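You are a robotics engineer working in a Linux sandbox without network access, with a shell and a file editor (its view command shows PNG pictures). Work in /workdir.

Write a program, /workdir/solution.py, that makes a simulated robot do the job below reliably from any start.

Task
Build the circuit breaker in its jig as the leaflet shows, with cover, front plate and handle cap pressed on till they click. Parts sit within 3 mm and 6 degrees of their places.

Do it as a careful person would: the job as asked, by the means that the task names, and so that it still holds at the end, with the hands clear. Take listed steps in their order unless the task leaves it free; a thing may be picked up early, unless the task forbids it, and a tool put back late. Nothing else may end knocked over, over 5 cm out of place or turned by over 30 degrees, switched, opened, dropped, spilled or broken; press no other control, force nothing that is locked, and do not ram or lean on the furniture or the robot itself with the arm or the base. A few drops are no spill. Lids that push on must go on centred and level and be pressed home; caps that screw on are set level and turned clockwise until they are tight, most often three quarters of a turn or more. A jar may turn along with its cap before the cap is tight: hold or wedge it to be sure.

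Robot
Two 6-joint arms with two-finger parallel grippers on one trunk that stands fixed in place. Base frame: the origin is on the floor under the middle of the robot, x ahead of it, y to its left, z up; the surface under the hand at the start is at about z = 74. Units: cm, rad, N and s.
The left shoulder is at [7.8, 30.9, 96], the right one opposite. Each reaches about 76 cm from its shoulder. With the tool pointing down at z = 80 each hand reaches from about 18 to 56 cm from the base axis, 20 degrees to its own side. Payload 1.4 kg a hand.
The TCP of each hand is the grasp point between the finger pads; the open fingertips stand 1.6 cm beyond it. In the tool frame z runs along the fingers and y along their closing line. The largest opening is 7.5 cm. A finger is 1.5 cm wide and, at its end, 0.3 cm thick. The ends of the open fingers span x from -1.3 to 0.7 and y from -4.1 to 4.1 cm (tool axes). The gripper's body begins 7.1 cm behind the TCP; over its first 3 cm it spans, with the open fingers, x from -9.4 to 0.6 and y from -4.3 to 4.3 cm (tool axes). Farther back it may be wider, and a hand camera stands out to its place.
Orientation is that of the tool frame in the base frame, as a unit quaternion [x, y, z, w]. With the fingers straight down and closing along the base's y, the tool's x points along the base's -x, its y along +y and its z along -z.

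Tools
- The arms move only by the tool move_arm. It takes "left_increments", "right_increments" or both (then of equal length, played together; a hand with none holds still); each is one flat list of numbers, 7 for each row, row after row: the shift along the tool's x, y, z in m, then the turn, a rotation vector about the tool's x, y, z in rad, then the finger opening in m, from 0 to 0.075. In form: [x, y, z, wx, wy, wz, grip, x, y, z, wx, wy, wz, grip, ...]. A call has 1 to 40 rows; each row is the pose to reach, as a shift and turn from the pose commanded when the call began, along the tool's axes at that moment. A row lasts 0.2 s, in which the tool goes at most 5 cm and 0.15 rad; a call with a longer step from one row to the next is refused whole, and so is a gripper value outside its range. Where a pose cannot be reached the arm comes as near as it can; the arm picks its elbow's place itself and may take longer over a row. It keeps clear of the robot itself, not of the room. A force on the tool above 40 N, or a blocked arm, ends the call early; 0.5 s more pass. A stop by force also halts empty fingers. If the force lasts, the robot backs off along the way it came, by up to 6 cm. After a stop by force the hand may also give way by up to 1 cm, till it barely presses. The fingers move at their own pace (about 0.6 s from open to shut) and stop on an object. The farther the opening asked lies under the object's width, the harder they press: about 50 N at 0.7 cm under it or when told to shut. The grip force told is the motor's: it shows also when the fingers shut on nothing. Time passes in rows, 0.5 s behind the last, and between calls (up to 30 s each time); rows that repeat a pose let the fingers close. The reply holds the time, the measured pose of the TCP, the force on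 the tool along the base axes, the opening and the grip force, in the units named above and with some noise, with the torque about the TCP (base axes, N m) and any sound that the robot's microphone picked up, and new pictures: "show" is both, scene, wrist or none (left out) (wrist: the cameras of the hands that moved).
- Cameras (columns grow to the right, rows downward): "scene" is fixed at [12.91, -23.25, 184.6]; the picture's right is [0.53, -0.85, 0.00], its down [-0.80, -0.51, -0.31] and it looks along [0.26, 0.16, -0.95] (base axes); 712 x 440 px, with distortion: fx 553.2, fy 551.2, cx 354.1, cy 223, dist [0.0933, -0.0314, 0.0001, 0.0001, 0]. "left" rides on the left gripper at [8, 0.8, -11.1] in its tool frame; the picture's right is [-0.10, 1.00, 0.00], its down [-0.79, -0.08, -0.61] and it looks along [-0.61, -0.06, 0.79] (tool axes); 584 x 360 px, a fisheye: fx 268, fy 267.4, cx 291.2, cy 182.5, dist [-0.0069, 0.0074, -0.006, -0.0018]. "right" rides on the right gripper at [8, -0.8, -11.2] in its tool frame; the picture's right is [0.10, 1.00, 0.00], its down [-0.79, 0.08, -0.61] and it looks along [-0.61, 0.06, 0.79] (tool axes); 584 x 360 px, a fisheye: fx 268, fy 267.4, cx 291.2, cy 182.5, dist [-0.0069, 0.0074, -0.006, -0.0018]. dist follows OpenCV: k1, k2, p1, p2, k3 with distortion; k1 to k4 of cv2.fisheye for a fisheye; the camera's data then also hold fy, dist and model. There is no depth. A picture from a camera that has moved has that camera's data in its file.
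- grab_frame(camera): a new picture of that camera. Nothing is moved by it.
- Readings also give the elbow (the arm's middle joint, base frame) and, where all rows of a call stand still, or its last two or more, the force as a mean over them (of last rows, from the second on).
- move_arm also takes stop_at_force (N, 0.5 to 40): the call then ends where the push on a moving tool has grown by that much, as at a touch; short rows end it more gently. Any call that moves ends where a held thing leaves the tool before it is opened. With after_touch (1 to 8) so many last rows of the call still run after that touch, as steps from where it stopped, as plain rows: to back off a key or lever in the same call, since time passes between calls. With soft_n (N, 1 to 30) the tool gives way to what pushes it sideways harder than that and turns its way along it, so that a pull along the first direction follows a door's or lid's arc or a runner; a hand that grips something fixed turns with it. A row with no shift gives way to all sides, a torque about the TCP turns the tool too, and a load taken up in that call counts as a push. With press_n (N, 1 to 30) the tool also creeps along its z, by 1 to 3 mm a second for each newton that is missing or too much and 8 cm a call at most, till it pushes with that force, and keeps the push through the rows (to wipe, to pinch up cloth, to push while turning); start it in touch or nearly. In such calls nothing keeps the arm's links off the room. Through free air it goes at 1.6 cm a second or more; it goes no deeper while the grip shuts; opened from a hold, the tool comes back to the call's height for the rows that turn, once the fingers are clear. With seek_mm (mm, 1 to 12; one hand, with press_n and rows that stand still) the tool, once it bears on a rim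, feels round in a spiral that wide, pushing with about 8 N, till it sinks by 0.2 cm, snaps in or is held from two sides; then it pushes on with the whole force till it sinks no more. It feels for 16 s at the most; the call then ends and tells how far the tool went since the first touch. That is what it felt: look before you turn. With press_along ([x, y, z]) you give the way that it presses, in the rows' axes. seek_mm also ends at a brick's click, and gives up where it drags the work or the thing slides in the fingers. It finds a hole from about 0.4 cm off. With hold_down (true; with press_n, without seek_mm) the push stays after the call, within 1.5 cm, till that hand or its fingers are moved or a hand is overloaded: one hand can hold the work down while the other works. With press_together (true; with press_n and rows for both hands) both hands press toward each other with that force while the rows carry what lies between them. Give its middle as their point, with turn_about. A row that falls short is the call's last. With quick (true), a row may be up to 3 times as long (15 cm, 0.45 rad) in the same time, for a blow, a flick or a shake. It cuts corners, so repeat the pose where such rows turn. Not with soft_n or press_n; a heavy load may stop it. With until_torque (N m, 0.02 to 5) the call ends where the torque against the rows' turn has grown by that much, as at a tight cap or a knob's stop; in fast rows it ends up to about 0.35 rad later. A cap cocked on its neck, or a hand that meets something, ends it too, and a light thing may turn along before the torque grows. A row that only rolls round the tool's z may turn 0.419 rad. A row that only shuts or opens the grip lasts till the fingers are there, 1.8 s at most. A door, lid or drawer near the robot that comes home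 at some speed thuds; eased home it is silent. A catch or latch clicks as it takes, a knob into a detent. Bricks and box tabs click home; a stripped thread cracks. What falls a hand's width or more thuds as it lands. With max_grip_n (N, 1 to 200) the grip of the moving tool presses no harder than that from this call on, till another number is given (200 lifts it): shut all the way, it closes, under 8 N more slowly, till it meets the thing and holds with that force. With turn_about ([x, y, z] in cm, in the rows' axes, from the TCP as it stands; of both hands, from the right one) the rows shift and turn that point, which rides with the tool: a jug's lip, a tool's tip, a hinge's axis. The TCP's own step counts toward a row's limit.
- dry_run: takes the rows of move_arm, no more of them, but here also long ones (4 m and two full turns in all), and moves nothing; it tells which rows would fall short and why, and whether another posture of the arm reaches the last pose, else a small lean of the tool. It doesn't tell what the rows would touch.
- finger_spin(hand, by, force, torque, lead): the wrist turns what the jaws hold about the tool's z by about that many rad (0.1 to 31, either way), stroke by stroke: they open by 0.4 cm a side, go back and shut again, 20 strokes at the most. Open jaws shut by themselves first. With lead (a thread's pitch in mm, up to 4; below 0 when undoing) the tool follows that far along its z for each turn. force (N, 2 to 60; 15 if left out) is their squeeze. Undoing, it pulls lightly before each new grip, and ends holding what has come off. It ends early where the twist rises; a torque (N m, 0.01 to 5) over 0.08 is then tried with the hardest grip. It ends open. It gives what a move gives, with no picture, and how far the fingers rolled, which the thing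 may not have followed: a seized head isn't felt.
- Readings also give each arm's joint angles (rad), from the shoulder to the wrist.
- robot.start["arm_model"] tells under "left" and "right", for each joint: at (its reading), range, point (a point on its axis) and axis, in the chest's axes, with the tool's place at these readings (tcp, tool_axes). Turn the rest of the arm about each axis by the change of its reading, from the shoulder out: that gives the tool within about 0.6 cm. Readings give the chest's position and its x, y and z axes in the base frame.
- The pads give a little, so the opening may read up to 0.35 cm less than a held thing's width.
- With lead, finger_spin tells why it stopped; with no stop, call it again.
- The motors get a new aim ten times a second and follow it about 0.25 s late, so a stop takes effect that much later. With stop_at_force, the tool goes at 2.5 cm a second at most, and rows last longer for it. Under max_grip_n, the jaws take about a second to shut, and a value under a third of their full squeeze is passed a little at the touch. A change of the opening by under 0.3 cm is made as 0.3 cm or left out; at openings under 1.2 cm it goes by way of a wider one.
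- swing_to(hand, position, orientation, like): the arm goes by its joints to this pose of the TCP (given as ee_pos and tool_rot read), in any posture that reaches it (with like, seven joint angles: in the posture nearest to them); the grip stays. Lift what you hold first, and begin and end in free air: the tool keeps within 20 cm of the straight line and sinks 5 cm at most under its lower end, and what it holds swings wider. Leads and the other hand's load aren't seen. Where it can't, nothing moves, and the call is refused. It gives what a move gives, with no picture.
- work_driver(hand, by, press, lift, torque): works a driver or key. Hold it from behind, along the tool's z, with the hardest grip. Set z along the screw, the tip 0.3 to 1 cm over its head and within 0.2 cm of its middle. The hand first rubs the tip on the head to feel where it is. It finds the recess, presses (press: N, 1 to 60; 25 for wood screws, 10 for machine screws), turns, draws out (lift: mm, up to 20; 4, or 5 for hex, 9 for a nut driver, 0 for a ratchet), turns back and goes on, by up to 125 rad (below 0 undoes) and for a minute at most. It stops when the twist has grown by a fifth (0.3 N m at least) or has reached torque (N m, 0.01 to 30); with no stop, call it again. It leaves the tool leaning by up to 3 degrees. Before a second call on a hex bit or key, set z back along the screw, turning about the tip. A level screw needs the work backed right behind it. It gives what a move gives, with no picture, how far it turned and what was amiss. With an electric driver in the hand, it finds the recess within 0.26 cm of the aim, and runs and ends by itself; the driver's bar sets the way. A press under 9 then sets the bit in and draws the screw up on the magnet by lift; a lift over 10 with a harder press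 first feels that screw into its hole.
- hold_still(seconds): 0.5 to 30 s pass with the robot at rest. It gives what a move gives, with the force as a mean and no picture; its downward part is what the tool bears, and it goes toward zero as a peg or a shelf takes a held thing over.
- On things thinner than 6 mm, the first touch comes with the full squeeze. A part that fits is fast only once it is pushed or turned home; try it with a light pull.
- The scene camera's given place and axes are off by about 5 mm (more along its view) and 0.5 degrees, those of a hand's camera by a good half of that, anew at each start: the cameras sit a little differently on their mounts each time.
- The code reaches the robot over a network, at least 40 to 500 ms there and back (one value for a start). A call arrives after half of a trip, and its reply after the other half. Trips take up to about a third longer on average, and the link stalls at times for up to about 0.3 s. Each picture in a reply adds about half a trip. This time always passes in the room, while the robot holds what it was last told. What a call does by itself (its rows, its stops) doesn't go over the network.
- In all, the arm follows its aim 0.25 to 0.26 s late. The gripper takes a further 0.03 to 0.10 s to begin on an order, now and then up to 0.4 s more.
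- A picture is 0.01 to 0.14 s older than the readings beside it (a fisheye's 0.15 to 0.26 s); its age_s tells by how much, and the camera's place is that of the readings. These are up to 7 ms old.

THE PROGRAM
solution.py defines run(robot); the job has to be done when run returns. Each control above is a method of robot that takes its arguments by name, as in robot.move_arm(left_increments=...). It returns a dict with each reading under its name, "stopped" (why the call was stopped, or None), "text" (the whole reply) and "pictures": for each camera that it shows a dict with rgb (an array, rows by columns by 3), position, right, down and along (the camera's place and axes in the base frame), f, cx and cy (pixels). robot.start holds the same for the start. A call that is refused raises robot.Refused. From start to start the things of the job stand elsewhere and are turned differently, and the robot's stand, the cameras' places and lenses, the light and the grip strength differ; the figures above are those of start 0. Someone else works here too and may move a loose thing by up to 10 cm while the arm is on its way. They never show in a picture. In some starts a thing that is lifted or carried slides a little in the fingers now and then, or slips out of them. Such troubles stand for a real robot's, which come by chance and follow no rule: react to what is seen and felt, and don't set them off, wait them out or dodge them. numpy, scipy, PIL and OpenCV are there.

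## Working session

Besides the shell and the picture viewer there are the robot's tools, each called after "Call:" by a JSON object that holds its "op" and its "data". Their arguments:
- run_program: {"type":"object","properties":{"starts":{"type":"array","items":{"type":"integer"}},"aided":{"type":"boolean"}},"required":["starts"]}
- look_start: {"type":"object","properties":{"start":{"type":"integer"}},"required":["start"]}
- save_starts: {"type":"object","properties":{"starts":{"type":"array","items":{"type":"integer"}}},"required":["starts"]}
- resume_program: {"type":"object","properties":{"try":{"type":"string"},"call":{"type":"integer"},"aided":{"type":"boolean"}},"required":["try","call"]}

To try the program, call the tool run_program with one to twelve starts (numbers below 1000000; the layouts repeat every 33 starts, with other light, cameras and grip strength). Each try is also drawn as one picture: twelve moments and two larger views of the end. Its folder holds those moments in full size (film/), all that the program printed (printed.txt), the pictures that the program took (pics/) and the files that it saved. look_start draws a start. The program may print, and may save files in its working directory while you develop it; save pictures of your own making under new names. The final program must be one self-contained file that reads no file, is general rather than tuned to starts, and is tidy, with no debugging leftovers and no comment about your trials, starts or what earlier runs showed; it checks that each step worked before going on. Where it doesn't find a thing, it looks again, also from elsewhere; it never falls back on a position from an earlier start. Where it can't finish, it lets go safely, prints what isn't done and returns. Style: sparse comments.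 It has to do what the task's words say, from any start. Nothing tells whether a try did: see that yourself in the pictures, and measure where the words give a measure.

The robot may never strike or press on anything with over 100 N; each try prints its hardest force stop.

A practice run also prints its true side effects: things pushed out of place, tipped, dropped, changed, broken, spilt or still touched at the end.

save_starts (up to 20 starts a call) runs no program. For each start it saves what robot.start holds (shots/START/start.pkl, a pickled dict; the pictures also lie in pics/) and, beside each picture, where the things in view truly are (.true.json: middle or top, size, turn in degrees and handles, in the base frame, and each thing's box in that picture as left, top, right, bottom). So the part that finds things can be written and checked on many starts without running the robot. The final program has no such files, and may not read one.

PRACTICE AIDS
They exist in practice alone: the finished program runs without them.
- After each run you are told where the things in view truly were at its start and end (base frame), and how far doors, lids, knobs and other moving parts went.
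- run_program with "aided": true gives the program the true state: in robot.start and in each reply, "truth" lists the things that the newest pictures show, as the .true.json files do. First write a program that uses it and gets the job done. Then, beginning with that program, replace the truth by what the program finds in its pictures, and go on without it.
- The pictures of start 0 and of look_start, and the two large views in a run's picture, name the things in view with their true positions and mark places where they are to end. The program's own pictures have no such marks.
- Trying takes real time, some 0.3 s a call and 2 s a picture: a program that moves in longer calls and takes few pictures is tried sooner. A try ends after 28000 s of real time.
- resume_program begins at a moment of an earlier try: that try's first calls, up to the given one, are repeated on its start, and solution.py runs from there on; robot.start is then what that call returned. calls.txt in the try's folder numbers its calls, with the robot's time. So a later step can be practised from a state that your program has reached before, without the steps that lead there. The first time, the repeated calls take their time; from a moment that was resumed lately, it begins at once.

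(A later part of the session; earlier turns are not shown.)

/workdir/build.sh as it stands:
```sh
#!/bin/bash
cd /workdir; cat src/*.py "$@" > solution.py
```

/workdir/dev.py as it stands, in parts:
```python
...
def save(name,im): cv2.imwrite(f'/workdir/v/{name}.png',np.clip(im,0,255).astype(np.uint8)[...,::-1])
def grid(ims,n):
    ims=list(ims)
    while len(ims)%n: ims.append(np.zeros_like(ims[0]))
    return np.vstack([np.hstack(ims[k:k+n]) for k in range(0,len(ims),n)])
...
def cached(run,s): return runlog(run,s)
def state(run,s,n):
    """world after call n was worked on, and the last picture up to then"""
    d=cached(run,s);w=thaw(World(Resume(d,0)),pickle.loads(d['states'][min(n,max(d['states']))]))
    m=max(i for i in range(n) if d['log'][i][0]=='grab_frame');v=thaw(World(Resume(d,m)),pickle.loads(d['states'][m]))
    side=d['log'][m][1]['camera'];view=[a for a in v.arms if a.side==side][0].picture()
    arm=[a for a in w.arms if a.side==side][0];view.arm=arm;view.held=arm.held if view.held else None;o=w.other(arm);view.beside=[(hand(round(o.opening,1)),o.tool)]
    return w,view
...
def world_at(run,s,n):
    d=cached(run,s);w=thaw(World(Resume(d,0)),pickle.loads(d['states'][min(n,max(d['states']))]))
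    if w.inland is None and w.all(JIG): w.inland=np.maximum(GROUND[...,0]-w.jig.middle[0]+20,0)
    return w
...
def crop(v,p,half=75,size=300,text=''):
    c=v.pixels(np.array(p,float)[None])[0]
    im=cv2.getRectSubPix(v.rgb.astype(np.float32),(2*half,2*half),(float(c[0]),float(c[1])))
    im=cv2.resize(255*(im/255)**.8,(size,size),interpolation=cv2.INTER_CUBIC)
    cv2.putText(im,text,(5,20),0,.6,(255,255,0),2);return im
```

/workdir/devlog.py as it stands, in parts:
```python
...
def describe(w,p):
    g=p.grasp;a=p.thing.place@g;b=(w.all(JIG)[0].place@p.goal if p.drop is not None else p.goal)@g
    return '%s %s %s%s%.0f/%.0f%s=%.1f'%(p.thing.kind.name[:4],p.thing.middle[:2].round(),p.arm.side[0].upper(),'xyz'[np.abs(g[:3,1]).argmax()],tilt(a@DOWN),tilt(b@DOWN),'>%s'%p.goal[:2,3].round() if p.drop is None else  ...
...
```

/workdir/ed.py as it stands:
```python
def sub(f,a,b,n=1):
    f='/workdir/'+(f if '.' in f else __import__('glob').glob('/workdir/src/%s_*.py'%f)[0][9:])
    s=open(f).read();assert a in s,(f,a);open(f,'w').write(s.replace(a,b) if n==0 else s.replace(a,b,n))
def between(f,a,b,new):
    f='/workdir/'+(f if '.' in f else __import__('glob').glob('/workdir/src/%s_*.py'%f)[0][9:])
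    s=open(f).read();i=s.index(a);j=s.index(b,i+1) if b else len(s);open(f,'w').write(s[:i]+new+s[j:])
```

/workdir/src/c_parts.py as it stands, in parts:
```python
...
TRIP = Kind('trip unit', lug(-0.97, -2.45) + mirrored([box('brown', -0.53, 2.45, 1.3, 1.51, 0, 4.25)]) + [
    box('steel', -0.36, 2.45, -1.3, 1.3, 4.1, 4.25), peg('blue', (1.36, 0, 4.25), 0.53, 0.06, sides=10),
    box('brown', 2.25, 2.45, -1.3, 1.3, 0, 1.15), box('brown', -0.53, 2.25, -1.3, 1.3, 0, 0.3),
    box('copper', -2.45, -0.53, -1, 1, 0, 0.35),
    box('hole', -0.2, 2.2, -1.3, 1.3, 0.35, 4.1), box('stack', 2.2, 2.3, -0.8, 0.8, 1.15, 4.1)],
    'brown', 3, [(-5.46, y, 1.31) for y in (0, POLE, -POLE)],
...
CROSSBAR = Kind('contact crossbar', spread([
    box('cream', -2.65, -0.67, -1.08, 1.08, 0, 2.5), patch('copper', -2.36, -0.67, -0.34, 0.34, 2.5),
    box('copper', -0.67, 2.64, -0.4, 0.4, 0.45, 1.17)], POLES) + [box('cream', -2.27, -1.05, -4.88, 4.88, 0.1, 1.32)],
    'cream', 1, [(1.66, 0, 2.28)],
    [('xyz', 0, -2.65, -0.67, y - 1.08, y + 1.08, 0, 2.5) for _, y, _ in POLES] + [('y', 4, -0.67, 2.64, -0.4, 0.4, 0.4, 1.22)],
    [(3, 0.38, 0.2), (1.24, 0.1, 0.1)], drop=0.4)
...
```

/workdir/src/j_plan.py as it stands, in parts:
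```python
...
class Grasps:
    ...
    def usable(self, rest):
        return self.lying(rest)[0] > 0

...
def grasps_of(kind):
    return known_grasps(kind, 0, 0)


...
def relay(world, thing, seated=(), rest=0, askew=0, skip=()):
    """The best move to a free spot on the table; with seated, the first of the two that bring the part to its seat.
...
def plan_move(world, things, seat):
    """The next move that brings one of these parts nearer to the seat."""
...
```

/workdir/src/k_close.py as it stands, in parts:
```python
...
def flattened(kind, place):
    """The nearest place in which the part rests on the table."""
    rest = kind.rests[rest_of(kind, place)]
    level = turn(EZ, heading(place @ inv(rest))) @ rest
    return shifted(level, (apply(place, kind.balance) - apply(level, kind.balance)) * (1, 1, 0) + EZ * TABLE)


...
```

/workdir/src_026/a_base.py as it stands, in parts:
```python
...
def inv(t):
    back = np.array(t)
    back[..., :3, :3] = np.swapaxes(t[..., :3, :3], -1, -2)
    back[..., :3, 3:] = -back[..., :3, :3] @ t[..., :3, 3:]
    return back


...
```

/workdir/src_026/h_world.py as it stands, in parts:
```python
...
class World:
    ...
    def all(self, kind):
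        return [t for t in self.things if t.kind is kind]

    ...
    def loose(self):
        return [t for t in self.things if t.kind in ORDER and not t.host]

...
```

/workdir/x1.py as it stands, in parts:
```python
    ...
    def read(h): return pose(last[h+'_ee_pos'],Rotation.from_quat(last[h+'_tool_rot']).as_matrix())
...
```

```bash
cd /workdir && python3 - <<'E'
from ed import *
sub('c',"[('y', 4, -0.67, 2.64, -0.4, 0.4, 0.4, 1.22)]","[('y', 4, -0.67, 2.64, -0.4, 0.4, 0.2, 1.5)]")
E
./py <<'E'
import dev;dev.LOUD=False
from dev import *
import time
g=grasps_of(CROSSBAR);m=g.width<1
print(m.sum(),[(g.usable(r)&m).sum() for r in range(3)],(g.usable(1)&g.usable(2)).sum(),(g.usable(1)&g.usable(0)).sum())
w=world_at(26,3,538);th=w.all(CROSSBAR)[0]
for k in range(2):
    p=plan_move(w,[th],CROSSBAR.seats[0]);print(describe(w,p),p.goal[2,:3],p.width)
    th.local=flattened(CROSSBAR,p.goal)
E
```

```text
1752 [np.int64(397), np.int64(589), np.int64(386)] 218 415
cont [24. -9.] Lx0/0>[36. 34.]=25.0 [-0.  0. -1.] 1.98
cont [36. 34.] Ly40/36>[39. 41.]=11.1 [ 0.97  0.   -0.25] 0.8
```

```bash
cd /workdir && ./build.sh devlog.py && cp -r src src_028 && python3 -c "import ast;ast.parse(open('solution.py').read())" && df -h /workdir | tail -1 && cat stat_end.py | head -40
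```

```text
/dev/vda        252G   19G   63G  23% /
import re,glob,sys,numpy as np,collections
np.set_printoptions(precision=2,suppress=True,linewidth=170)
R=collections.defaultdict(list)
for f in sorted(sum([glob.glob('runs/%s_*/say.txt'%r) for r in sys.argv[1:]],[])):
    cur=None
    for l in open(f):
        m=re.match(r'\d+ ([a-z ]+) \[([^\]]*)\] \w+ \[.*([LR])([xyz])(\d+)/(\d+)(d[\d.]+)?=[\d.]+$',l.strip())
        if m: cur=dict(kind=m[1],ax=m[4],lean=int(m[6]),n=0,f=f[5:-8],arm=m[3]);continue
        if l[len(l.split()[0])+1]!=' ' and 'MARK' not in l and 'TROUBLE' not in l: cur=None
        if not cur: continue
        v=[np.array(x.split(),float) for x in re.findall(r'\[([^\]\']*)\]',l)];w=l.split()
        if w[1]=='peck': cur['p']=v[0]
        if w[1]=='aim': cur['n']+=1;cur['r']=cur['p']+np.r_[v[0],0]
        if w[1]=='end': R[cur['kind'],cur['ax'],min(cur['lean']//15*15,30) if cur['lean']<35 else 35].append((*cur['r'],cur['n']))
for k,v in sorted(R.items()):
    v=np.array(v);print(k,len(v),'mean',v[:,:3].mean(0),'sd',v[:,:3].std(0),'pecks %.1f max %d'%(v[:,3].mean(),v[:,3].max()))
```

Call:
{"op": "run_program", "data": {"starts": [113,114,115,116,117,118,119,120,121,122,123,131]}}

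```text
start 113: the program ran to its end; ended at 1136 s after 453 calls; force stops 0; side effects: none; picture: runs/028_start113/film.png
truly, at the start (base frame, cm): fixed contact middle [51.1, -0.2, 75.7], turned -28.0 degrees; splitter pack middle [55.7, -12.1, 76.0], turned 72.0 degrees; trip unit middle [55.9, -40.4, 76.2], turned 79.0 degrees; fixed contact middle [26.2, -9.2, 75.7], turned 24.0 degrees; splitter pack middle [55.0, 20.3, 76.0], turned -40.0 degrees; trip unit middle [46.8, -38.1, 76.2], turned -104.0 degrees; fixed contact middle [39.1, -1.6, 75.7], turned -44.0 degrees; splitter pack middle [40.2, 5.9, 76.0], turned 43.0 degrees; trip unit middle [50.2, -28.2, 76.2], turned 149.0 degrees; contact crossbar middle [28.4, 1.2, 75.3], turned 46.0 degrees; toggle mechanism middle [27.0, 11.9, 77.8], turned 143.0 degrees; alarm switch middle [25.8, -15.7, 75.1], turned -146.0 degrees; shunt release middle [50.5, -52.7, 75.1], turned -12.0 degrees; phase barrier middle [36.1, 19.0, 77.3], turned 0.0 degrees; phase barrier middle [38.7, 19.0, 77.3], turned 0.0 degrees; phase barrier middle [41.3, 19.0, 77.3], turned 0.0 degrees
truly, at the end (base frame, cm): fixed contact middle [45.2, -18.5, 77.0], turned -90.0 degrees; trip unit middle [34.6, -18.4, 77.5], turned -90.0 degrees; fixed contact middle [45.2, -11.6, 77.0], turned -90.0 degrees; trip unit middle [34.5, -15.1, 77.5], turned -90.0 degrees; fixed contact middle [45.2, -15.1, 77.0], turned -90.0 degrees; trip unit middle [34.6, -11.7, 77.5], turned -90.0 degrees; toggle mechanism middle [39.8, -15.1, 79.0], turned -90.0 degrees; phase barrier middle [50.1, -16.8, 78.0], turned -90.0 degrees; phase barrier middle [50.1, -13.3, 78.0], turned -90.0 degrees; phase barrier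 middle [30.0, -16.8, 78.0], turned 90.0 degrees; phase barrier middle [30.0, -13.4, 78.0], turned 90.0 degrees; vented cover middle [40.0, -15.0, 79.3], turned -90.0 degrees; front plate middle [40.0, -15.0, 81.1], turned -90.0 degrees; handle cap middle [40.0, -15.1, 83.1], turned -90.0 degrees
The circuit breaker is built.
calls 453 pictures 108 real 1438 cpu 127 MB 262

start 114: the program ran to its end; ended at 1244 s after 516 calls; force stops 0; side effects: none; picture: runs/028_start114/film.png
truly, at the start (base frame, cm): fixed contact middle [39.4, 1.5, 75.7], turned -110.0 degrees; splitter pack middle [52.7, -4.3, 76.0], turned -162.0 degrees; trip unit middle [41.4, -47.7, 76.2], turned 64.0 degrees; fixed contact middle [45.8, 28.0, 75.7], turned -145.0 degrees; splitter pack middle [64.9, 6.0, 76.0], turned 57.0 degrees; trip unit middle [54.9, -19.3, 76.2], turned -50.0 degrees; fixed contact middle [52.5, 9.0, 75.7], turned 155.0 degrees; splitter pack middle [28.4, -6.5, 76.0], turned -158.0 degrees; trip unit middle [47.1, -29.9, 76.2], turned -77.0 degrees; contact crossbar middle [28.2, 2.2, 75.3], turned -146.0 degrees; toggle mechanism middle [46.8, -0.4, 77.8], turned 162.0 degrees; alarm switch middle [54.7, -27.1, 75.1], turned 32.0 degrees; shunt release middle [38.0, -57.6, 75.1], turned -155.0 degrees; phase barrier middle [36.1, 19.0, 77.3], turned 0.0 degrees; phase barrier middle [38.7, 19.0, 77.3], turned 0.0 degrees; phase barrier middle [41.3, 19.0, 77.3], turned 0.0 degrees
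truly, at the end (base frame, cm): fixed contact middle [45.2, -15.1, 77.0], turned -90.0 degrees; trip unit middle [34.6, -11.6, 77.5], turned -92.0 degrees; fixed contact middle [45.2, -18.5, 77.0], turned -90.0 degrees; trip unit middle [34.5, -18.5, 77.5], turned -89.0 degrees; fixed contact middle [45.2, -11.7, 77.0], turned -90.0 degrees; trip unit middle [34.6, -15.0, 77.5], turned -90.0 degrees; toggle mechanism middle [39.8, -15.0, 79.0], turned -90.0 degrees; phase barrier middle [50.1, -16.7, 78.0], turned -90.0 degrees; phase barrier middle [50.1, -13.3, 78.0], turned -90.0 degrees; phase barrier middle [30.0, -16.8, 78.0], turned 90.0 degrees; phase barrier middle [30.0, -13.3, 78.0], turned 90.0 degrees; vented cover middle [40.0, -15.0, 79.3], turned -90.0 degrees; front plate middle [40.0, -15.0, 81.1], turned -90.0 degrees; handle cap middle [40.0, -15.0, 83.1], turned 90.0 degrees
The circuit breaker is built.
calls 516 pictures 127 real 1589 cpu 146 MB 267

start 115: the program ran to its end; ended at 1634 s after 613 calls; force stops 0; side effects: none; picture: runs/028_start115/film.png
truly, at the start (base frame, cm): fixed contact middle [51.4, 11.5, 75.7], turned 31.0 degrees; splitter pack middle [52.2, 4.7, 76.0], turned -150.0 degrees; trip unit middle [29.7, -20.1, 76.2], turned 122.0 degrees; fixed contact middle [59.1, -8.2, 75.7], turned 172.0 degrees; splitter pack middle [51.2, -0.9, 76.0], turned 36.0 degrees; trip unit middle [57.5, -33.9, 76.2], turned -61.0 degrees; fixed contact middle [45.1, 0.1, 75.7], turned 38.0 degrees; splitter pack middle [60.5, 12.0, 76.0], turned -64.0 degrees; trip unit middle [50.3, -45.6, 76.2], turned -134.0 degrees; contact crossbar middle [36.4, 8.6, 75.3], turned -64.0 degrees; toggle mechanism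 middle [64.4, 23.2, 77.8], turned 8.0 degrees; alarm switch middle [29.9, -42.4, 75.1], turned -171.0 degrees; shunt release middle [30.0, -47.7, 75.1], turned -86.0 degrees; phase barrier middle [41.1, 19.0, 77.3], turned 0.0 degrees; phase barrier middle [43.7, 19.0, 77.3], turned 0.0 degrees; phase barrier middle [46.3, 19.0, 77.3], turned 0.0 degrees
truly, at the end (base frame, cm): fixed contact middle [50.2, -18.4, 77.0], turned -90.0 degrees; trip unit middle [39.6, -11.7, 77.5], turned -90.0 degrees; fixed contact middle [50.2, -11.6, 77.0], turned -90.0 degrees; trip unit middle [39.6, -18.4, 77.5], turned -90.0 degrees; fixed contact middle [50.2, -15.0, 77.0], turned -90.0 degrees; trip unit middle [39.6, -15.0, 77.5], turned -92.0 degrees; toggle mechanism middle [44.7, -15.1, 79.0], turned -90.0 degrees; phase barrier middle [55.1, -16.7, 78.0], turned -90.0 degrees; phase barrier middle [55.1, -13.3, 78.0], turned -90.0 degrees; phase barrier middle [35.0, -16.7, 78.0], turned 90.0 degrees; phase barrier middle [35.0, -13.3, 78.0], turned 90.0 degrees; vented cover middle [45.0, -15.0, 79.3], turned -90.0 degrees; front plate middle [45.0, -15.0, 81.1], turned -90.0 degrees; handle cap middle [45.0, -15.1, 83.1], turned -90.0 degrees
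281 TROUBLE the contact crossbar slipped out of the fingers
551 TROUBLE the phase barrier slipped out of the fingers
The circuit breaker is built.
calls 613 pictures 150 real 1950 cpu 187 MB 271

start 116: the program ran to its end; ended at 1280 s after 564 calls; force stops 0; side effects: none; picture: runs/028_start116/film.png
truly, at the start (base frame, cm): fixed contact middle [29.9, -6.7, 75.7], turned -42.0 degrees; splitter pack middle [42.7, 21.6, 76.0], turned 155.0 degrees; trip unit middle [57.9, -13.5, 76.2], turned 30.0 degrees; fixed contact middle [60.2, -1.0, 75.7], turned 160.0 degrees; splitter pack middle [45.4, 15.4, 76.0], turned 163.0 degrees; trip unit middle [46.4, -34.0, 76.2], turned -62.0 degrees; fixed contact middle [43.6, 8.4, 75.7], turned -170.0 degrees; splitter pack middle [59.0, 22.9, 76.0], turned -60.0 degrees; trip unit middle [62.3, -39.1, 76.2], turned 9.0 degrees; contact crossbar middle [53.4, 13.0, 75.3], turned 114.0 degrees; toggle mechanism middle [36.5, 19.1, 77.8], turned -119.0 degrees; alarm switch middle [59.7, -25.0, 75.1], turned -109.0 degrees; shunt release middle [32.3, -13.7, 75.1], turned 0.0 degrees; phase barrier middle [41.1, 29.0, 77.3], turned 0.0 degrees; phase barrier middle [43.7, 29.0, 77.3], turned 0.0 degrees; phase barrier middle [46.3, 29.0, 77.3], turned 0.0 degrees
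truly, at the end (base frame, cm): fixed contact middle [50.2, -5.0, 77.0], turned -90.0 degrees; trip unit middle [39.6, -1.6, 77.5], turned -90.0 degrees; fixed contact middle [50.2, -8.4, 77.0], turned -90.0 degrees; trip unit middle [39.6, -4.9, 77.5], turned -90.0 degrees; fixed contact middle [50.2, -1.6, 77.0], turned -91.0 degrees; trip unit middle [39.6, -8.5, 77.5], turned -90.0 degrees; toggle mechanism middle [44.7, -5.0, 79.0], turned -90.0 degrees; phase barrier middle [35.0, -3.3, 78.0], turned 90.0 degrees; phase barrier middle [35.0, -6.7, 78.0], turned 90.0 degrees; phase barrier middle [55.1, -3.3, 78.0], turned -90.0 degrees; phase barrier middle [55.1, -6.7, 78.0], turned -90.0 degrees; vented cover middle [45.0, -5.0, 79.3], turned -90.0 degrees; front plate middle [45.0, -5.0, 81.1], turned -89.0 degrees; handle cap middle [45.0, -5.0, 83.1], turned -89.0 degrees
67 TROUBLE the fixed contact sits badly in the fingers
103 TROUBLE the fixed contact sits badly in the fingers
360 TROUBLE something stands next to the alarm switch
The circuit breaker is built.
calls 564 pictures 144 real 1588 cpu 153 MB 263

start 117: the program ran to its end; ended at 1946 s after 654 calls; force stops 0; side effects: none; picture: runs/028_start117/film.png
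truly, at the start (base frame, cm): fixed contact middle [55.3, -24.0, 75.7], turned -52.0 degrees; splitter pack middle [41.1, 17.9, 76.0], turned -172.0 degrees; trip unit middle [52.7, -37.0, 76.2], turned 69.0 degrees; fixed contact middle [48.2, -18.2, 75.7], turned 152.0 degrees; splitter pack middle [46.0, 13.7, 76.0], turned 104.0 degrees; trip unit middle [59.9, -0.2, 76.2], turned 146.0 degrees; fixed contact middle [55.4, 12.9, 75.7], turned 72.0 degrees; splitter pack middle [53.8, 32.7, 76.0], turned -148.0 degrees; trip unit middle [60.7, -9.9, 76.2], turned 103.0 degrees; contact crossbar middle [31.1, -0.2, 75.3], turned 102.0 degrees; toggle mechanism middle [63.7, 33.2, 77.8], turned -147.0 degrees; alarm switch middle [28.2, -16.5, 75.1], turned -176.0 degrees; shunt release middle [42.5, -35.4, 75.1], turned -79.0 degrees; phase barrier middle [41.1, 29.0, 77.3], turned 0.0 degrees; phase barrier middle [43.7, 29.0, 77.3], turned 0.0 degrees; phase barrier middle [46.3, 29.0, 77.3], turned 0.0 degrees
truly, at the end (base frame, cm): fixed contact middle [50.2, -5.0, 77.0], turned -90.0 degrees; splitter pack middle [49.7, -1.6, 77.8], turned -90.0 degrees; trip unit middle [39.5, -5.1, 77.5], turned -90.0 degrees; fixed contact middle [50.2, -8.4, 77.0], turned -89.0 degrees; splitter pack middle [49.7, -8.5, 77.8], turned -90.0 degrees; trip unit middle [39.8, -42.5, 75.5], turned -104.0 degrees; fixed contact middle [50.2, -1.6, 77.0], turned -90.0 degrees; splitter pack middle [49.7, -5.0, 77.8], turned -90.0 degrees; trip unit middle [39.5, -1.6, 77.5], turned -90.0 degrees; contact crossbar middle [31.1, -0.2, 75.3], turned 102.0 degrees; toggle mechanism middle [63.7, 33.2, 77.8], turned -147.0 degrees; alarm switch middle [25.6, -16.1, 75.1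], turned 168.0 degrees; shunt release middle [42.4, -34.7, 75.1], turned -86.0 degrees; phase barrier middle [41.1, 29.0, 77.3], turned 0.0 degrees; phase barrier middle [43.7, 29.0, 77.3], turned 0.0 degrees; phase barrier middle [46.3, 29.0, 77.3], turned 0.0 degrees
48 TROUBLE the fixed contact slipped out of the fingers
64 TROUBLE the fixed contact is not in its place
209 TROUBLE the fixed contact slipped out of the fingers
421 TROUBLE the trip unit slipped out of the fingers
460 TROUBLE the trip unit slipped out of the fingers
483 TROUBLE the fingers missed the trip unit
513 TROUBLE the fingers missed the trip unit
541 TROUBLE the fingers missed the trip unit
563 TROUBLE the fingers missed the trip unit
591 TROUBLE the fingers missed the trip unit
613 TROUBLE the fingers missed the trip unit
653 TROUBLE the fingers do not get down round the trip unit
Stopped: the fingers do not get down round the trip unit. Not fitted: trip unit, contact crossbar, toggle mechanism, cover, alarm switch, shunt release, front plate, handle cap, phase barrier, phase barrier, phase barrier, phase barrier.
calls 654 pictures 206 real 2419 cpu 568 MB 262

start 118: the program ran to its end; ended at 1501 s after 559 calls; force stops 0; side effects: none; picture: runs/028_start118/film.png
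truly, at the start (base frame, cm): fixed contact middle [50.9, 33.0, 75.7], turned -142.0 degrees; splitter pack middle [23.6, -3.0, 76.0], turned 0.0 degrees; trip unit middle [53.8, -34.7, 76.2], turned -15.0 degrees; fixed contact middle [41.3, 18.5, 75.7], turned 177.0 degrees; splitter pack middle [31.0, 39.3, 76.0], turned -158.0 degrees; trip unit middle [41.1, -29.3, 76.2], turned 131.0 degrees; fixed contact middle [54.1, 24.3, 75.7], turned -51.0 degrees; splitter pack middle [24.1, 10.9, 76.0], turned -178.0 degrees; trip unit middle [49.3, -23.3, 76.2], turned 157.0 degrees; contact crossbar middle [42.6, 42.6, 75.3], turned 79.0 degrees; toggle mechanism middle [36.9, 17.0, 77.8], turned -6.0 degrees; alarm switch middle [27.2, -11.5, 75.1], turned -150.0 degrees; shunt release middle [54.5, -43.4, 75.1], turned 116.0 degrees; phase barrier middle [36.1, 29.0, 77.3], turned 0.0 degrees; phase barrier middle [38.7, 29.0, 77.3], turned 0.0 degrees; phase barrier middle [41.3, 29.0, 77.3], turned 0.0 degrees
truly, at the end (base frame, cm): trip unit middle [34.6, -5.1, 77.5], turned -90.0 degrees; trip unit middle [34.6, -1.7, 77.5], turned -90.0 degrees; trip unit middle [34.6, -8.5, 77.5], turned -90.0 degrees; toggle mechanism middle [39.8, -5.1, 79.0], turned -90.0 degrees; phase barrier middle [30.0, -3.3, 78.0], turned 90.0 degrees; phase barrier middle [30.0, -6.8, 78.0], turned 90.0 degrees; phase barrier middle [50.1, -3.3, 78.0], turned -90.0 degrees; phase barrier middle [50.1, -6.7, 78.0], turned -90.0 degrees; vented cover middle [40.0, -5.0, 79.3], turned -90.0 degrees; front plate middle [40.0, -5.0, 81.1], turned -90.0 degrees; handle cap middle [40.0, -5.1, 83.1], turned 90.0 degrees
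132 TROUBLE the splitter pack slipped out of the fingers
The circuit breaker is built.
calls 559 pictures 142 real 1821 cpu 161 MB 276

start 119: the program ran to its end; ended at 1879 s after 745 calls; force stops 0; side effects: none; picture: runs/028_start119/film.png
truly, at the start (base frame, cm): fixed contact middle [59.9, -2.8, 75.7], turned -58.0 degrees; splitter pack middle [30.2, -0.5, 76.0], turned 11.0 degrees; trip unit middle [54.8, -48.0, 76.2], turned -55.0 degrees; fixed contact middle [53.4, 13.3, 75.7], turned -102.0 degrees; splitter pack middle [31.0, 27.2, 76.0], turned -65.0 degrees; trip unit middle [58.6, -30.7, 76.2], turned -113.0 degrees; fixed contact middle [51.1, 39.5, 75.7], turned -36.0 degrees; splitter pack middle [54.8, 24.0, 76.0], turned -86.0 degrees; trip unit middle [58.8, -24.5, 76.2], turned 71.0 degrees; contact crossbar middle [31.3, 39.5, 75.3], turned 117.0 degrees; toggle mechanism middle [36.2, 13.2, 77.8], turned -44.0 degrees; alarm switch middle [47.4, -37.6, 75.1], turned -82.0 degrees; shunt release middle [57.9, -10.8, 75.1], turned -91.0 degrees; phase barrier middle [41.1, 29.0, 77.3], turned 0.0 degrees; phase barrier middle [43.7, 29.0, 77.3], turned 0.0 degrees; phase barrier middle [46.3, 29.0, 77.3], turned 0.0 degrees
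truly, at the end (base frame, cm): fixed contact middle [50.2, -8.4, 77.0], turned -90.0 degrees; trip unit middle [39.6, -8.4, 77.5], turned -91.0 degrees; fixed contact middle [50.2, -4.9, 77.0], turned -90.0 degrees; trip unit middle [39.6, -4.9, 77.5], turned -91.0 degrees; fixed contact middle [50.2, -1.6, 77.0], turned -90.0 degrees; trip unit middle [39.5, -1.6, 77.5], turned -90.0 degrees; toggle mechanism middle [44.7, -5.0, 79.0], turned -90.0 degrees; phase barrier middle [35.0, -3.3, 78.0], turned 90.0 degrees; phase barrier middle [35.0, -6.7, 78.0], turned 90.0 degrees; phase barrier middle [55.1, -3.3, 78.0], turned -90.0 degrees; phase barrier middle [55.1, -6.7, 78.0], turned -90.0 degrees; vented cover middle [45.0, -5.0, 79.3], turned -90.0 degrees; front plate middle [45.0, -5.0, 81.1], turned -90.0 degrees; handle cap middle [45.0, -5.0, 83.1], turned 90.0 degrees
135 TROUBLE the fixed contact slipped out of the fingers
159 TROUBLE the fixed contact slipped out of the fingers
314 TROUBLE the trip unit slipped out of the fingers
471 TROUBLE the cover does not go in
485 TROUBLE the cover slipped out of the fingers
The circuit breaker is built.
calls 745 pictures 200 real 2290 cpu 246 MB 304

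start 120: the program ran to its end; ended at 2220 s after 847 calls; force stops 0; side effects: none; picture: runs/028_start120/film.png
truly, at the start (base frame, cm): fixed contact middle [57.2, 13.3, 75.7], turned 35.0 degrees; splitter pack middle [61.9, -8.1, 76.0], turned 81.0 degrees; trip unit middle [43.2, -45.6, 76.2], turned 178.0 degrees; fixed contact middle [53.9, -25.3, 75.7], turned 168.0 degrees; splitter pack middle [39.9, 8.6, 76.0], turned 63.0 degrees; trip unit middle [36.5, -54.9, 76.2], turned -76.0 degrees; fixed contact middle [36.1, 30.5, 75.7], turned 18.0 degrees; splitter pack middle [62.5, 5.9, 76.0], turned 70.0 degrees; trip unit middle [53.7, -41.2, 76.2], turned -129.0 degrees; contact crossbar middle [28.2, 14.5, 75.3], turned 31.0 degrees; toggle mechanism middle [42.7, 15.4, 77.8], turned -81.0 degrees; alarm switch middle [28.8, -22.3, 75.1], turned 150.0 degrees; shunt release middle [70.0, -24.5, 75.1], turned 161.0 degrees; phase barrier middle [41.1, 24.0, 77.3], turned 0.0 degrees; phase barrier middle [43.7, 24.0, 77.3], turned 0.0 degrees; phase barrier middle [46.3, 24.0, 77.3], turned 0.0 degrees
truly, at the end (base frame, cm): fixed contact middle [50.2, -6.6, 77.0], turned -89.0 degrees; trip unit middle [39.6, -13.4, 77.5], turned -90.0 degrees; trip unit middle [39.6, -9.9, 77.5], turned -90.0 degrees; trip unit middle [39.6, -6.6, 77.5], turned -90.0 degrees; toggle mechanism middle [44.8, -9.9, 79.0], turned -90.0 degrees; phase barrier middle [55.1, -11.7, 78.0], turned -90.0 degrees; phase barrier middle [35.0, -8.3, 78.0], turned 90.0 degrees; phase barrier middle [35.0, -11.7, 78.0], turned 90.0 degrees; phase barrier middle [55.1, -8.3, 78.0], turned -90.0 degrees; vented cover middle [45.0, -10.0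, 79.3], turned -90.0 degrees; front plate middle [45.0, -10.0, 81.1], turned -89.0 degrees; handle cap middle [45.1, -9.9, 83.1], turned -89.0 degrees
73 TROUBLE the fixed contact slipped out of the fingers
99 TROUBLE the fixed contact slipped out of the fingers
296 TROUBLE the trip unit slipped out of the fingers
464 TROUBLE the spot for the shunt release is not free
571 TROUBLE the phase barrier slipped out of the fingers
740 TROUBLE the phase barrier does not go in
751 TROUBLE the phase barrier sits badly in the fingers
The circuit breaker is built.
calls 847 pictures 230 real 2679 cpu 314 MB 308

start 121: the program ran to its end; ended at 2070 s after 777 calls; force stops 0; side effects: none; picture: runs/028_start121/film.png
truly, at the start (base frame, cm): fixed contact middle [34.9, -5.8, 75.7], turned 171.0 degrees; splitter pack middle [53.4, 11.4, 76.0], turned -82.0 degrees; trip unit middle [65.4, -13.3, 76.2], turned -23.0 degrees; fixed contact middle [65.2, -2.7, 75.7], turned 133.0 degrees; splitter pack middle [57.0, 17.4, 76.0], turned -176.0 degrees; trip unit middle [50.2, -46.4, 76.2], turned -32.0 degrees; fixed contact middle [65.1, 5.3, 75.7], turned 40.0 degrees; splitter pack middle [58.9, 11.2, 76.0], turned 7.0 degrees; trip unit middle [61.8, -42.1, 76.2], turned 131.0 degrees; contact crossbar middle [42.1, 13.1, 75.3], turned 128.0 degrees; toggle mechanism middle [51.4, 41.7, 77.8], turned 144.0 degrees; alarm switch middle [62.3, -22.8, 75.1], turned -153.0 degrees; shunt release middle [44.7, -32.0, 75.1], turned 91.0 degrees; phase barrier middle [46.1, 29.0, 77.3], turned 0.0 degrees; phase barrier middle [48.7, 29.0, 77.3], turned 0.0 degrees; phase barrier middle [51.3, 29.0, 77.3], turned 0.0 degrees
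truly, at the end (base frame, cm): fixed contact middle [55.2, -4.9, 77.0], turned -90.0 degrees; trip unit middle [44.6, -8.4, 77.5], turned -89.0 degrees; fixed contact middle [55.2, -1.6, 77.0], turned -90.0 degrees; trip unit middle [44.6, -4.9, 77.5], turned -90.0 degrees; fixed contact middle [55.2, -8.3, 77.0], turned -90.0 degrees; trip unit middle [44.6, -1.6, 77.5], turned -90.0 degrees; toggle mechanism middle [49.7, -5.0, 79.0], turned -90.0 degrees; phase barrier middle [60.1, -6.7, 78.0], turned -90.0 degrees; phase barrier middle [40.0, -3.3, 78.0], turned 90.0 degrees; phase barrier middle [60.1, -3.2, 78.0], turned -90.0 degrees; phase barrier middle [40.0, -6.7, 78.0], turned 90.0 degrees; vented cover middle [50.0, -5.0, 79.3], turned -90.0 degrees; front plate middle [50.0, -5.0, 81.1], turned -90.0 degrees; handle cap middle [49.9, -5.0, 83.1], turned 90.0 degrees
208 TROUBLE the splitter pack slipped out of the fingers
295 TROUBLE the trip unit slipped out of the fingers
536 TROUBLE the cover does not go in
The circuit breaker is built.
calls 777 pictures 179 real 2450 cpu 248 MB 283

start 122: the program ran to its end; ended at 1909 s after 702 calls; force stops 0; side effects: none; picture: runs/028_start122/film.png
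truly, at the start (base frame, cm): fixed contact middle [51.6, 19.3, 75.7], turned -176.0 degrees; splitter pack middle [26.8, -12.0, 76.0], turned 27.0 degrees; trip unit middle [54.5, -23.3, 76.2], turned 38.0 degrees; fixed contact middle [48.2, 8.7, 75.7], turned 99.0 degrees; splitter pack middle [37.2, 35.4, 76.0], turned -21.0 degrees; trip unit middle [52.3, -34.2, 76.2], turned -73.0 degrees; fixed contact middle [28.0, 34.0, 75.7], turned 67.0 degrees; splitter pack middle [52.6, 1.6, 76.0], turned -143.0 degrees; trip unit middle [38.0, -43.2, 76.2], turned 8.0 degrees; contact crossbar middle [32.5, 5.2, 75.3], turned -4.0 degrees; toggle mechanism middle [28.7, 17.0, 77.8], turned -19.0 degrees; alarm switch middle [40.8, -49.2, 75.1], turned -38.0 degrees; shunt release middle [31.0, -55.4, 75.1], turned -52.0 degrees; phase barrier middle [36.1, 24.0, 77.3], turned 0.0 degrees; phase barrier middle [38.7, 24.0, 77.3], turned 0.0 degrees; phase barrier middle [41.3, 24.0, 77.3], turned 0.0 degrees
truly, at the end (base frame, cm): trip unit middle [34.6, -6.5, 77.5], turned -92.0 degrees; trip unit middle [34.6, -13.4, 77.5], turned -91.0 degrees; trip unit middle [34.6, -10.0, 77.5], turned -90.0 degrees; phase barrier middle [30.0, -11.7, 78.0], turned 90.0 degrees; phase barrier middle [50.1, -11.7, 78.0], turned -90.0 degrees; phase barrier middle [30.0, -8.2, 78.0], turned 90.0 degrees; phase barrier middle [50.1, -8.3, 78.0], turned -90.0 degrees; vented cover middle [40.0, -10.0, 79.3], turned -90.0 degrees; front plate middle [40.0, -10.0, 81.1], turned -90.0 degrees; handle cap middle [40.0, -10.0, 83.1], turned -91.0 degrees
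218 TROUBLE the trip unit slipped out of the fingers
442 TROUBLE something stands next to the handle cap
464 TROUBLE something stands next to the handle cap
524 TROUBLE the phase barrier sits badly in the fingers
531 TROUBLE the phase barrier sits badly in the fingers
626 TROUBLE the right hand does not get where it should
635 TROUBLE the right hand does not get where it should
The circuit breaker is built.
calls 702 pictures 181 real 2200 cpu 200 MB 265

start 123: the program ran to its end; ended at 1897 s after 712 calls; force stops 0; side effects: none; picture: runs/028_start123/film.png
truly, at the start (base frame, cm): fixed contact middle [55.5, 18.0, 75.7], turned 59.0 degrees; splitter pack middle [54.8, 36.4, 76.0], turned -133.0 degrees; trip unit middle [56.5, -32.7, 76.2], turned -162.0 degrees; fixed contact middle [28.5, 31.3, 75.7], turned 128.0 degrees; splitter pack middle [61.0, 4.9, 76.0], turned 160.0 degrees; trip unit middle [56.9, -46.2, 76.2], turned -169.0 degrees; fixed contact middle [62.9, 20.6, 75.7], turned 130.0 degrees; splitter pack middle [46.9, 37.3, 76.0], turned 128.0 degrees; trip unit middle [55.3, -17.5, 76.2], turned 81.0 degrees; contact crossbar middle [31.6, 12.7, 75.3], turned -113.0 degrees; toggle mechanism middle [40.6, 17.7, 77.8], turned 99.0 degrees; alarm switch middle [48.3, -19.9, 75.1], turned 168.0 degrees; shunt release middle [31.6, 3.5, 75.1], turned 40.0 degrees; phase barrier middle [41.1, 29.0, 77.3], turned 0.0 degrees; phase barrier middle [43.7, 29.0, 77.3], turned 0.0 degrees; phase barrier middle [46.3, 29.0, 77.3], turned 0.0 degrees
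truly, at the end (base frame, cm): fixed contact middle [50.2, -5.0, 77.0], turned -90.0 degrees; trip unit middle [39.5, -5.0, 77.5], turned -90.0 degrees; fixed contact middle [50.2, -1.6, 77.0], turned -91.0 degrees; trip unit middle [39.5, -8.4, 77.5], turned -90.0 degrees; fixed contact middle [50.2, -8.4, 77.0], turned -90.0 degrees; trip unit middle [39.5, -1.7, 77.5], turned -90.0 degrees; toggle mechanism middle [44.7, -5.1, 79.0], turned -90.0 degrees; phase barrier middle [35.0, -3.3, 78.0], turned 90.0 degrees; phase barrier middle [35.0, -6.8, 78.0], turned 90.0 degrees; phase barrier middle [55.1, -3.3, 78.0], turned -90.0 degrees; phase barrier middle [55.1, -6.7, 78.0], turned -90.0 degrees; vented cover middle [45.0, -5.0, 79.3], turned -90.0 degrees; front plate middle [45.0, -5.0, 81.1], turned -90.0 degrees; handle cap middle [44.9, -5.1, 83.1], turned -90.0 degrees
93 TROUBLE something stands next to the fixed contact
114 TROUBLE something stands next to the fixed contact
237 TROUBLE the splitter pack slipped out of the fingers
253 TROUBLE the splitter pack is not in its place
The circuit breaker is built.
calls 712 pictures 184 real 2226 cpu 234 MB 290

start 131: the program ran to its end; ended at 2588 s after 944 calls; force stops 0; side effects: none; picture: runs/028_start131/film.png
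truly, at the start (base frame, cm): fixed contact middle [53.7, 34.9, 75.7], turned -94.0 degrees; splitter pack middle [39.8, -10.6, 76.0], turned -93.0 degrees; trip unit middle [68.2, -21.5, 76.2], turned -136.0 degrees; fixed contact middle [39.8, -4.3, 75.7], turned 143.0 degrees; splitter pack middle [55.0, 9.7, 76.0], turned 72.0 degrees; trip unit middle [60.8, -18.3, 76.2], turned -71.0 degrees; fixed contact middle [44.7, 14.4, 75.7], turned 120.0 degrees; splitter pack middle [66.0, 12.4, 76.0], turned -122.0 degrees; trip unit middle [41.4, -45.7, 76.2], turned -86.0 degrees; contact crossbar middle [44.5, 40.6, 75.3], turned 73.0 degrees; toggle mechanism middle [57.5, 17.5, 77.8], turned 146.0 degrees; alarm switch middle [47.5, -50.1, 75.1], turned -82.0 degrees; shunt release middle [55.7, -35.0, 75.1], turned 24.0 degrees; phase barrier middle [51.1, 29.0, 77.3], turned 0.0 degrees; phase barrier middle [53.7, 29.0, 77.3], turned 0.0 degrees; phase barrier middle [56.3, 29.0, 77.3], turned 0.0 degrees
truly, at the end (base frame, cm): fixed contact middle [60.2, -1.6, 77.0], turned -90.0 degrees; trip unit middle [49.6, -8.4, 77.5], turned -90.0 degrees; fixed contact middle [60.2, -5.0, 77.0], turned -90.0 degrees; trip unit middle [49.6, -1.6, 77.5], turned -90.0 degrees; fixed contact middle [60.2, -8.4, 77.0], turned -90.0 degrees; trip unit middle [49.6, -5.0, 77.5], turned -90.0 degrees; phase barrier middle [65.1, -6.7, 78.0], turned -90.0 degrees; phase barrier middle [65.1, -3.3, 78.0], turned -90.0 degrees; phase barrier middle [45.0, -3.3, 78.0], turned 90.0 degrees; phase barrier middle [45.0, -6.7, 78.0], turned 90.0 degrees; vented cover middle [55.0, -5.0, 79.3], turned -90.0 degrees; front plate middle [55.0, -5.0, 81.1], turned -90.0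 degrees; handle cap middle [55.0, -4.9, 83.1], turned -89.0 degrees
66 TROUBLE the fixed contact sits badly in the fingers
87 TROUBLE the fixed contact sits badly in the fingers
109 TROUBLE the fixed contact sits badly in the fingers
165 TROUBLE the fixed contact sits badly in the fingers
269 TROUBLE the fixed contact sits badly in the fingers
494 TROUBLE the spot for the toggle mechanism is not free
860 TROUBLE the phase barrier does not go in
The circuit breaker is built.
calls 944 pictures 229 real 3102 cpu 444 MB 303
```

```bash
cd /workdir && awk '$1>=405 && $1<=570' runs/028_start117/say.txt | grep -v "rehearsed\|still there\|MARK" | cut -c1-230
```

```text
406    jig 0.76 901 [ 0.07 -0.12 -0.03] [ 0.13  0.23 -0.1 ]
406    still 0.83 of 0.83
407    peck [-0.07 -0.03  1.38] [-0.19 -0.11 -0.04] 1.41 [0.3 0.3 0.8] False
408    peck [-0.07 -0.01  0.95] [-0.19  0.12 -0.04] 1.07 [0.7 0.  0.5] False
408    aim [-0. -0.] through 0.99 drop 1.37
408    end [ 0.   -0.13  0.92]
412    jig 0.77 1065 [-0.03 -0.05  0.17] [0.3  0.2  0.08]
412    sits 0.88 207
412    off [-0.06  0.08 -0.01] [0.14 0.88 0.22] misfit 1.8
412    jig 0.76 1079 [-0.03 -0.04  0.14] [0.34 0.2  0.08]
412 trip unit [ 52.5  -21.25  74.  ] trip [61. -1.] Ry35/35>[ 52. -21.]=4.9
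415    sight 0.24+0.84 [-0.04 -0.09 -0.08] -0.4
415    solved [0.   0.01 0.  ] [-0.    0.01  0.  ]
416    at [-0.08 -0.06 -0.09] [ 0.01 -0.03 -0.08] [0.3 0.3 1. ]
417    grip 2.93 of 3.02
418    held 0.47 [ 0.09  0.01 -0.13] [0.   0.03 0.01] bias 0.02
421    HEARD None stopped in row 14 (right hand): the held thing left the tool; the commanded pose is now the measured one
421 TROUBLE the trip unit slipped out of the fingers
428    looked; missing []
438    astray trip unit 1.47 [ 52.55 -25.94  76.45] [-1.  0.  0.] | 0.88 [ 52.52 -25.34  76.43] [-0.97  0.02 -0.24] | 0.98 [ 52.77 -25.61  76.45] [-1.  0.  0.] | 0.42 [ 52.17 -25.31  75.92] [ 1.   -0.05  0.05] | 0.35 [ 52.27 -25.0
438 trip unit [ 52.5  -21.25  74.61] trip [ 53. -26.] Ry40/36>[ 52. -21.]=4.4
441    sight 0.65+0.70 [-0.19  0.07 -0.25] -0.1
442    at [-0.22 -0.41  0.23] [0.58 0.07 0.45] [-2.7  2.1  0.5]
443    at [-0.01  0.04 -0.03] [-0.01  0.07  0.23] [-1.7  0.3  2.3]
444    grip 2.89 of 3.02
445    held 0.71 [ 0.03  0.06 -0.04] [-0.07  0.34 -0.21] bias -0.12
448    still 0.69 of 0.69
449    down [ 0.03 -0.02  0.09] [-0.6 -0.3  3.8]
452 trip unit [-5.46 -3.4   1.31] trip [ 53. -21.] Ry0/0d1.0=2.3
456    sight 0.74+0.83 [ 0.1  -0.7  -0.32] -0.3
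456    solved [-0.01  0.    0.  ] [-0.01  0.02  0.  ]
457    at [ 0.07 -0.12 -0.18] [ 0.25 -0.16  0.21] [-0.3  0.   0.4]
458    grip 2.89 of 3.02
459    held 0.79 [-0.04  0.04 -0.04] [-0.17  0.18  0.42] bias -0.12
460    HEARD None stopped in row 7 (right hand): the held thing left the tool; the commanded pose is now the measured one
460 TROUBLE the trip unit slipped out of the fingers
467    looked; missing []
477    astray trip unit 1.61 [ 47.16 -20.74  75.51] [ 0. -1.  0.] | 1.29 [ 47.5  -20.76  75.23] [ 0.02 -0.97 -0.22] | 1.23 [ 47.32 -20.8   75.51] [0. 1. 0.] | 0.96 [ 46.33 -20.88  76.42] [ 0.18 -0.98  0.1 ] | 0.19 [ 45.54 -21.64  
477 trip unit [ 42.03 -45.52  75.51] trip [ 47. -21.] Rz0/0>[ 42. -46.]=8.5
480    sight 1.01+0.61 [-0.03  0.03 -0.35] 0.6
481    at [ 0.02 -0.1  -0.09] [ 0.1  -0.07  0.04] [-1.2  1.1  1.4]
482    grip 0.00 of 4.25
483 TROUBLE the fingers missed the trip unit
489    looked; missing []
506    astray trip unit 1.36 [ 46.17 -21.42  75.51] [ 0. -1.  0.] | 0.44 [ 46.16 -21.48  76.46] [ 0.39 -0.92 -0.04] | -0.44 [ 46.34 -24.02  78.3 ] [-0.23 -0.97  0.  ] | -1.19 [ 46.38 -25.34  80.07] [-0.14 -0.99 -0.  ] | 0.08 [ 46.
506 trip unit [ 50.36 -43.92  75.51] trip [ 46. -21.] Rx0/0>[ 50. -44.]=9.3
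510    sight 0.88+0.51 [-0.08 -0.05 -0.11] 0.2
511    at [0.1  0.05 0.04] [ 0.08 -0.19 -0.02] [-0.4  0.7  1.2]
512    grip 0.00 of 2.98
513 TROUBLE the fingers missed the trip unit
519    stray trip unit 0.57 177 [ 45.4  -22.52  75.68] [ 0.12 -0.99  0.05]
519    looked; missing []
534    astray trip unit -0.08 [ 43.65 -18.08  79.52] [ 0.03  0.44 -0.9 ] | 0.34 [ 45.4  -23.28  76.8 ] [ 0.21 -0.98 -0.05] | -0.11 [ 45.49 -18.81  77.54] [-0.23 -0.97 -0.08] | -0.46 [ 45.6  -16.78  77.11] [ 0.17  0.98 -0.08] | -0.
534 trip unit [ 42.06 -42.49  75.52] trip [ 45. -23.] Rx1/5>[ 42. -42.]=10.1
538    sight 0.71+0.64 [ 0.03 -0.03 -0.26] 0.1
539    at [ 0.02 -0.03 -0.03] [ 0.04 -0.08 -0.05] [0.4 0.9 0.3]
540    grip 0.00 of 2.98
541 TROUBLE the fingers missed the trip unit
547    looked; missing ['alarm switch']
557    astray trip unit 1.56 [ 44.64 -23.43  75.51] [ 0. -1.  0.] | 1.23 [ 44.72 -23.45  75.51] [0. 1. 0.] | -0.62 [ 44.56 -26.06  78.48] [-0.24 -0.97  0.02] | -0.93 [ 44.54 -26.76  79.31] [-0.31 -0.95  0.04] | 0.31 [ 44.64 -23.98
557 trip unit [ 53.83 -36.44  75.51] trip [ 45. -23.] Rx10/10>[ 54. -36.]=9.3
560    sight 0.84+0.69 [-0.11 -0.04 -0.01] -0.0
561    at [-0.01 -0.02  0.04] [-0.04  0.07  0.17] [0.2 0.1 1.4]
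562    grip 0.00 of 2.98
563 TROUBLE the fingers missed the trip unit
569    looked; missing ['alarm switch']
```

```bash
cd /workdir && ./py <<'E'
import dev;dev.LOUD=False
from dev import *
d=cached(28,117)
ims=[]
for n in list(range(468,478))+[480]+list(range(484,490))+[510]:
    if d['log'][n-1][0]=='grab_frame':
        w,v=state(28,117,n);ims.append(crop(v,(46.8,-21,75.5),60,300,'%d'%n))
save('a',grid(ims[:12],4))
w=world_at(28,117,482);a=w.arms[1];th=[t for t in w.loose() if t.kind is TRIP][0];print(th.place,inv(th.place)@a.tool,a.grip)
w=world_at(28,117,478);th=[t for t in w.loose() if t.kind is TRIP][0]
for r in range(len(TRIP.rests)):
    p=relay(w,th,rest=r);print(TRIP.rests[r][2,:3],p.cost)
E
```

```text
[[  0.39   0.    -0.92  49.1 ]
 [  0.92   0.     0.39 -21.69]
 [  0.    -1.    -0.    75.51]
 [  0.     0.     0.     1.  ]] [[-0.97  0.26  0.01  2.7 ]
 [ 0.02  0.01  1.   -0.59]
 [ 0.26  0.97 -0.01  1.67]
 [ 0.    0.    0.    1.  ]] 7.226457135307562
[0. 0. 1.] inf
[ 1.    0.   -0.01] inf
[ 0.48  0.   -0.88] inf
[-0.04  0.   -1.  ] inf
[0. 1. 0.] inf
[ 0. -1.  0.] inf
[-1.  0.  0.] inf
```

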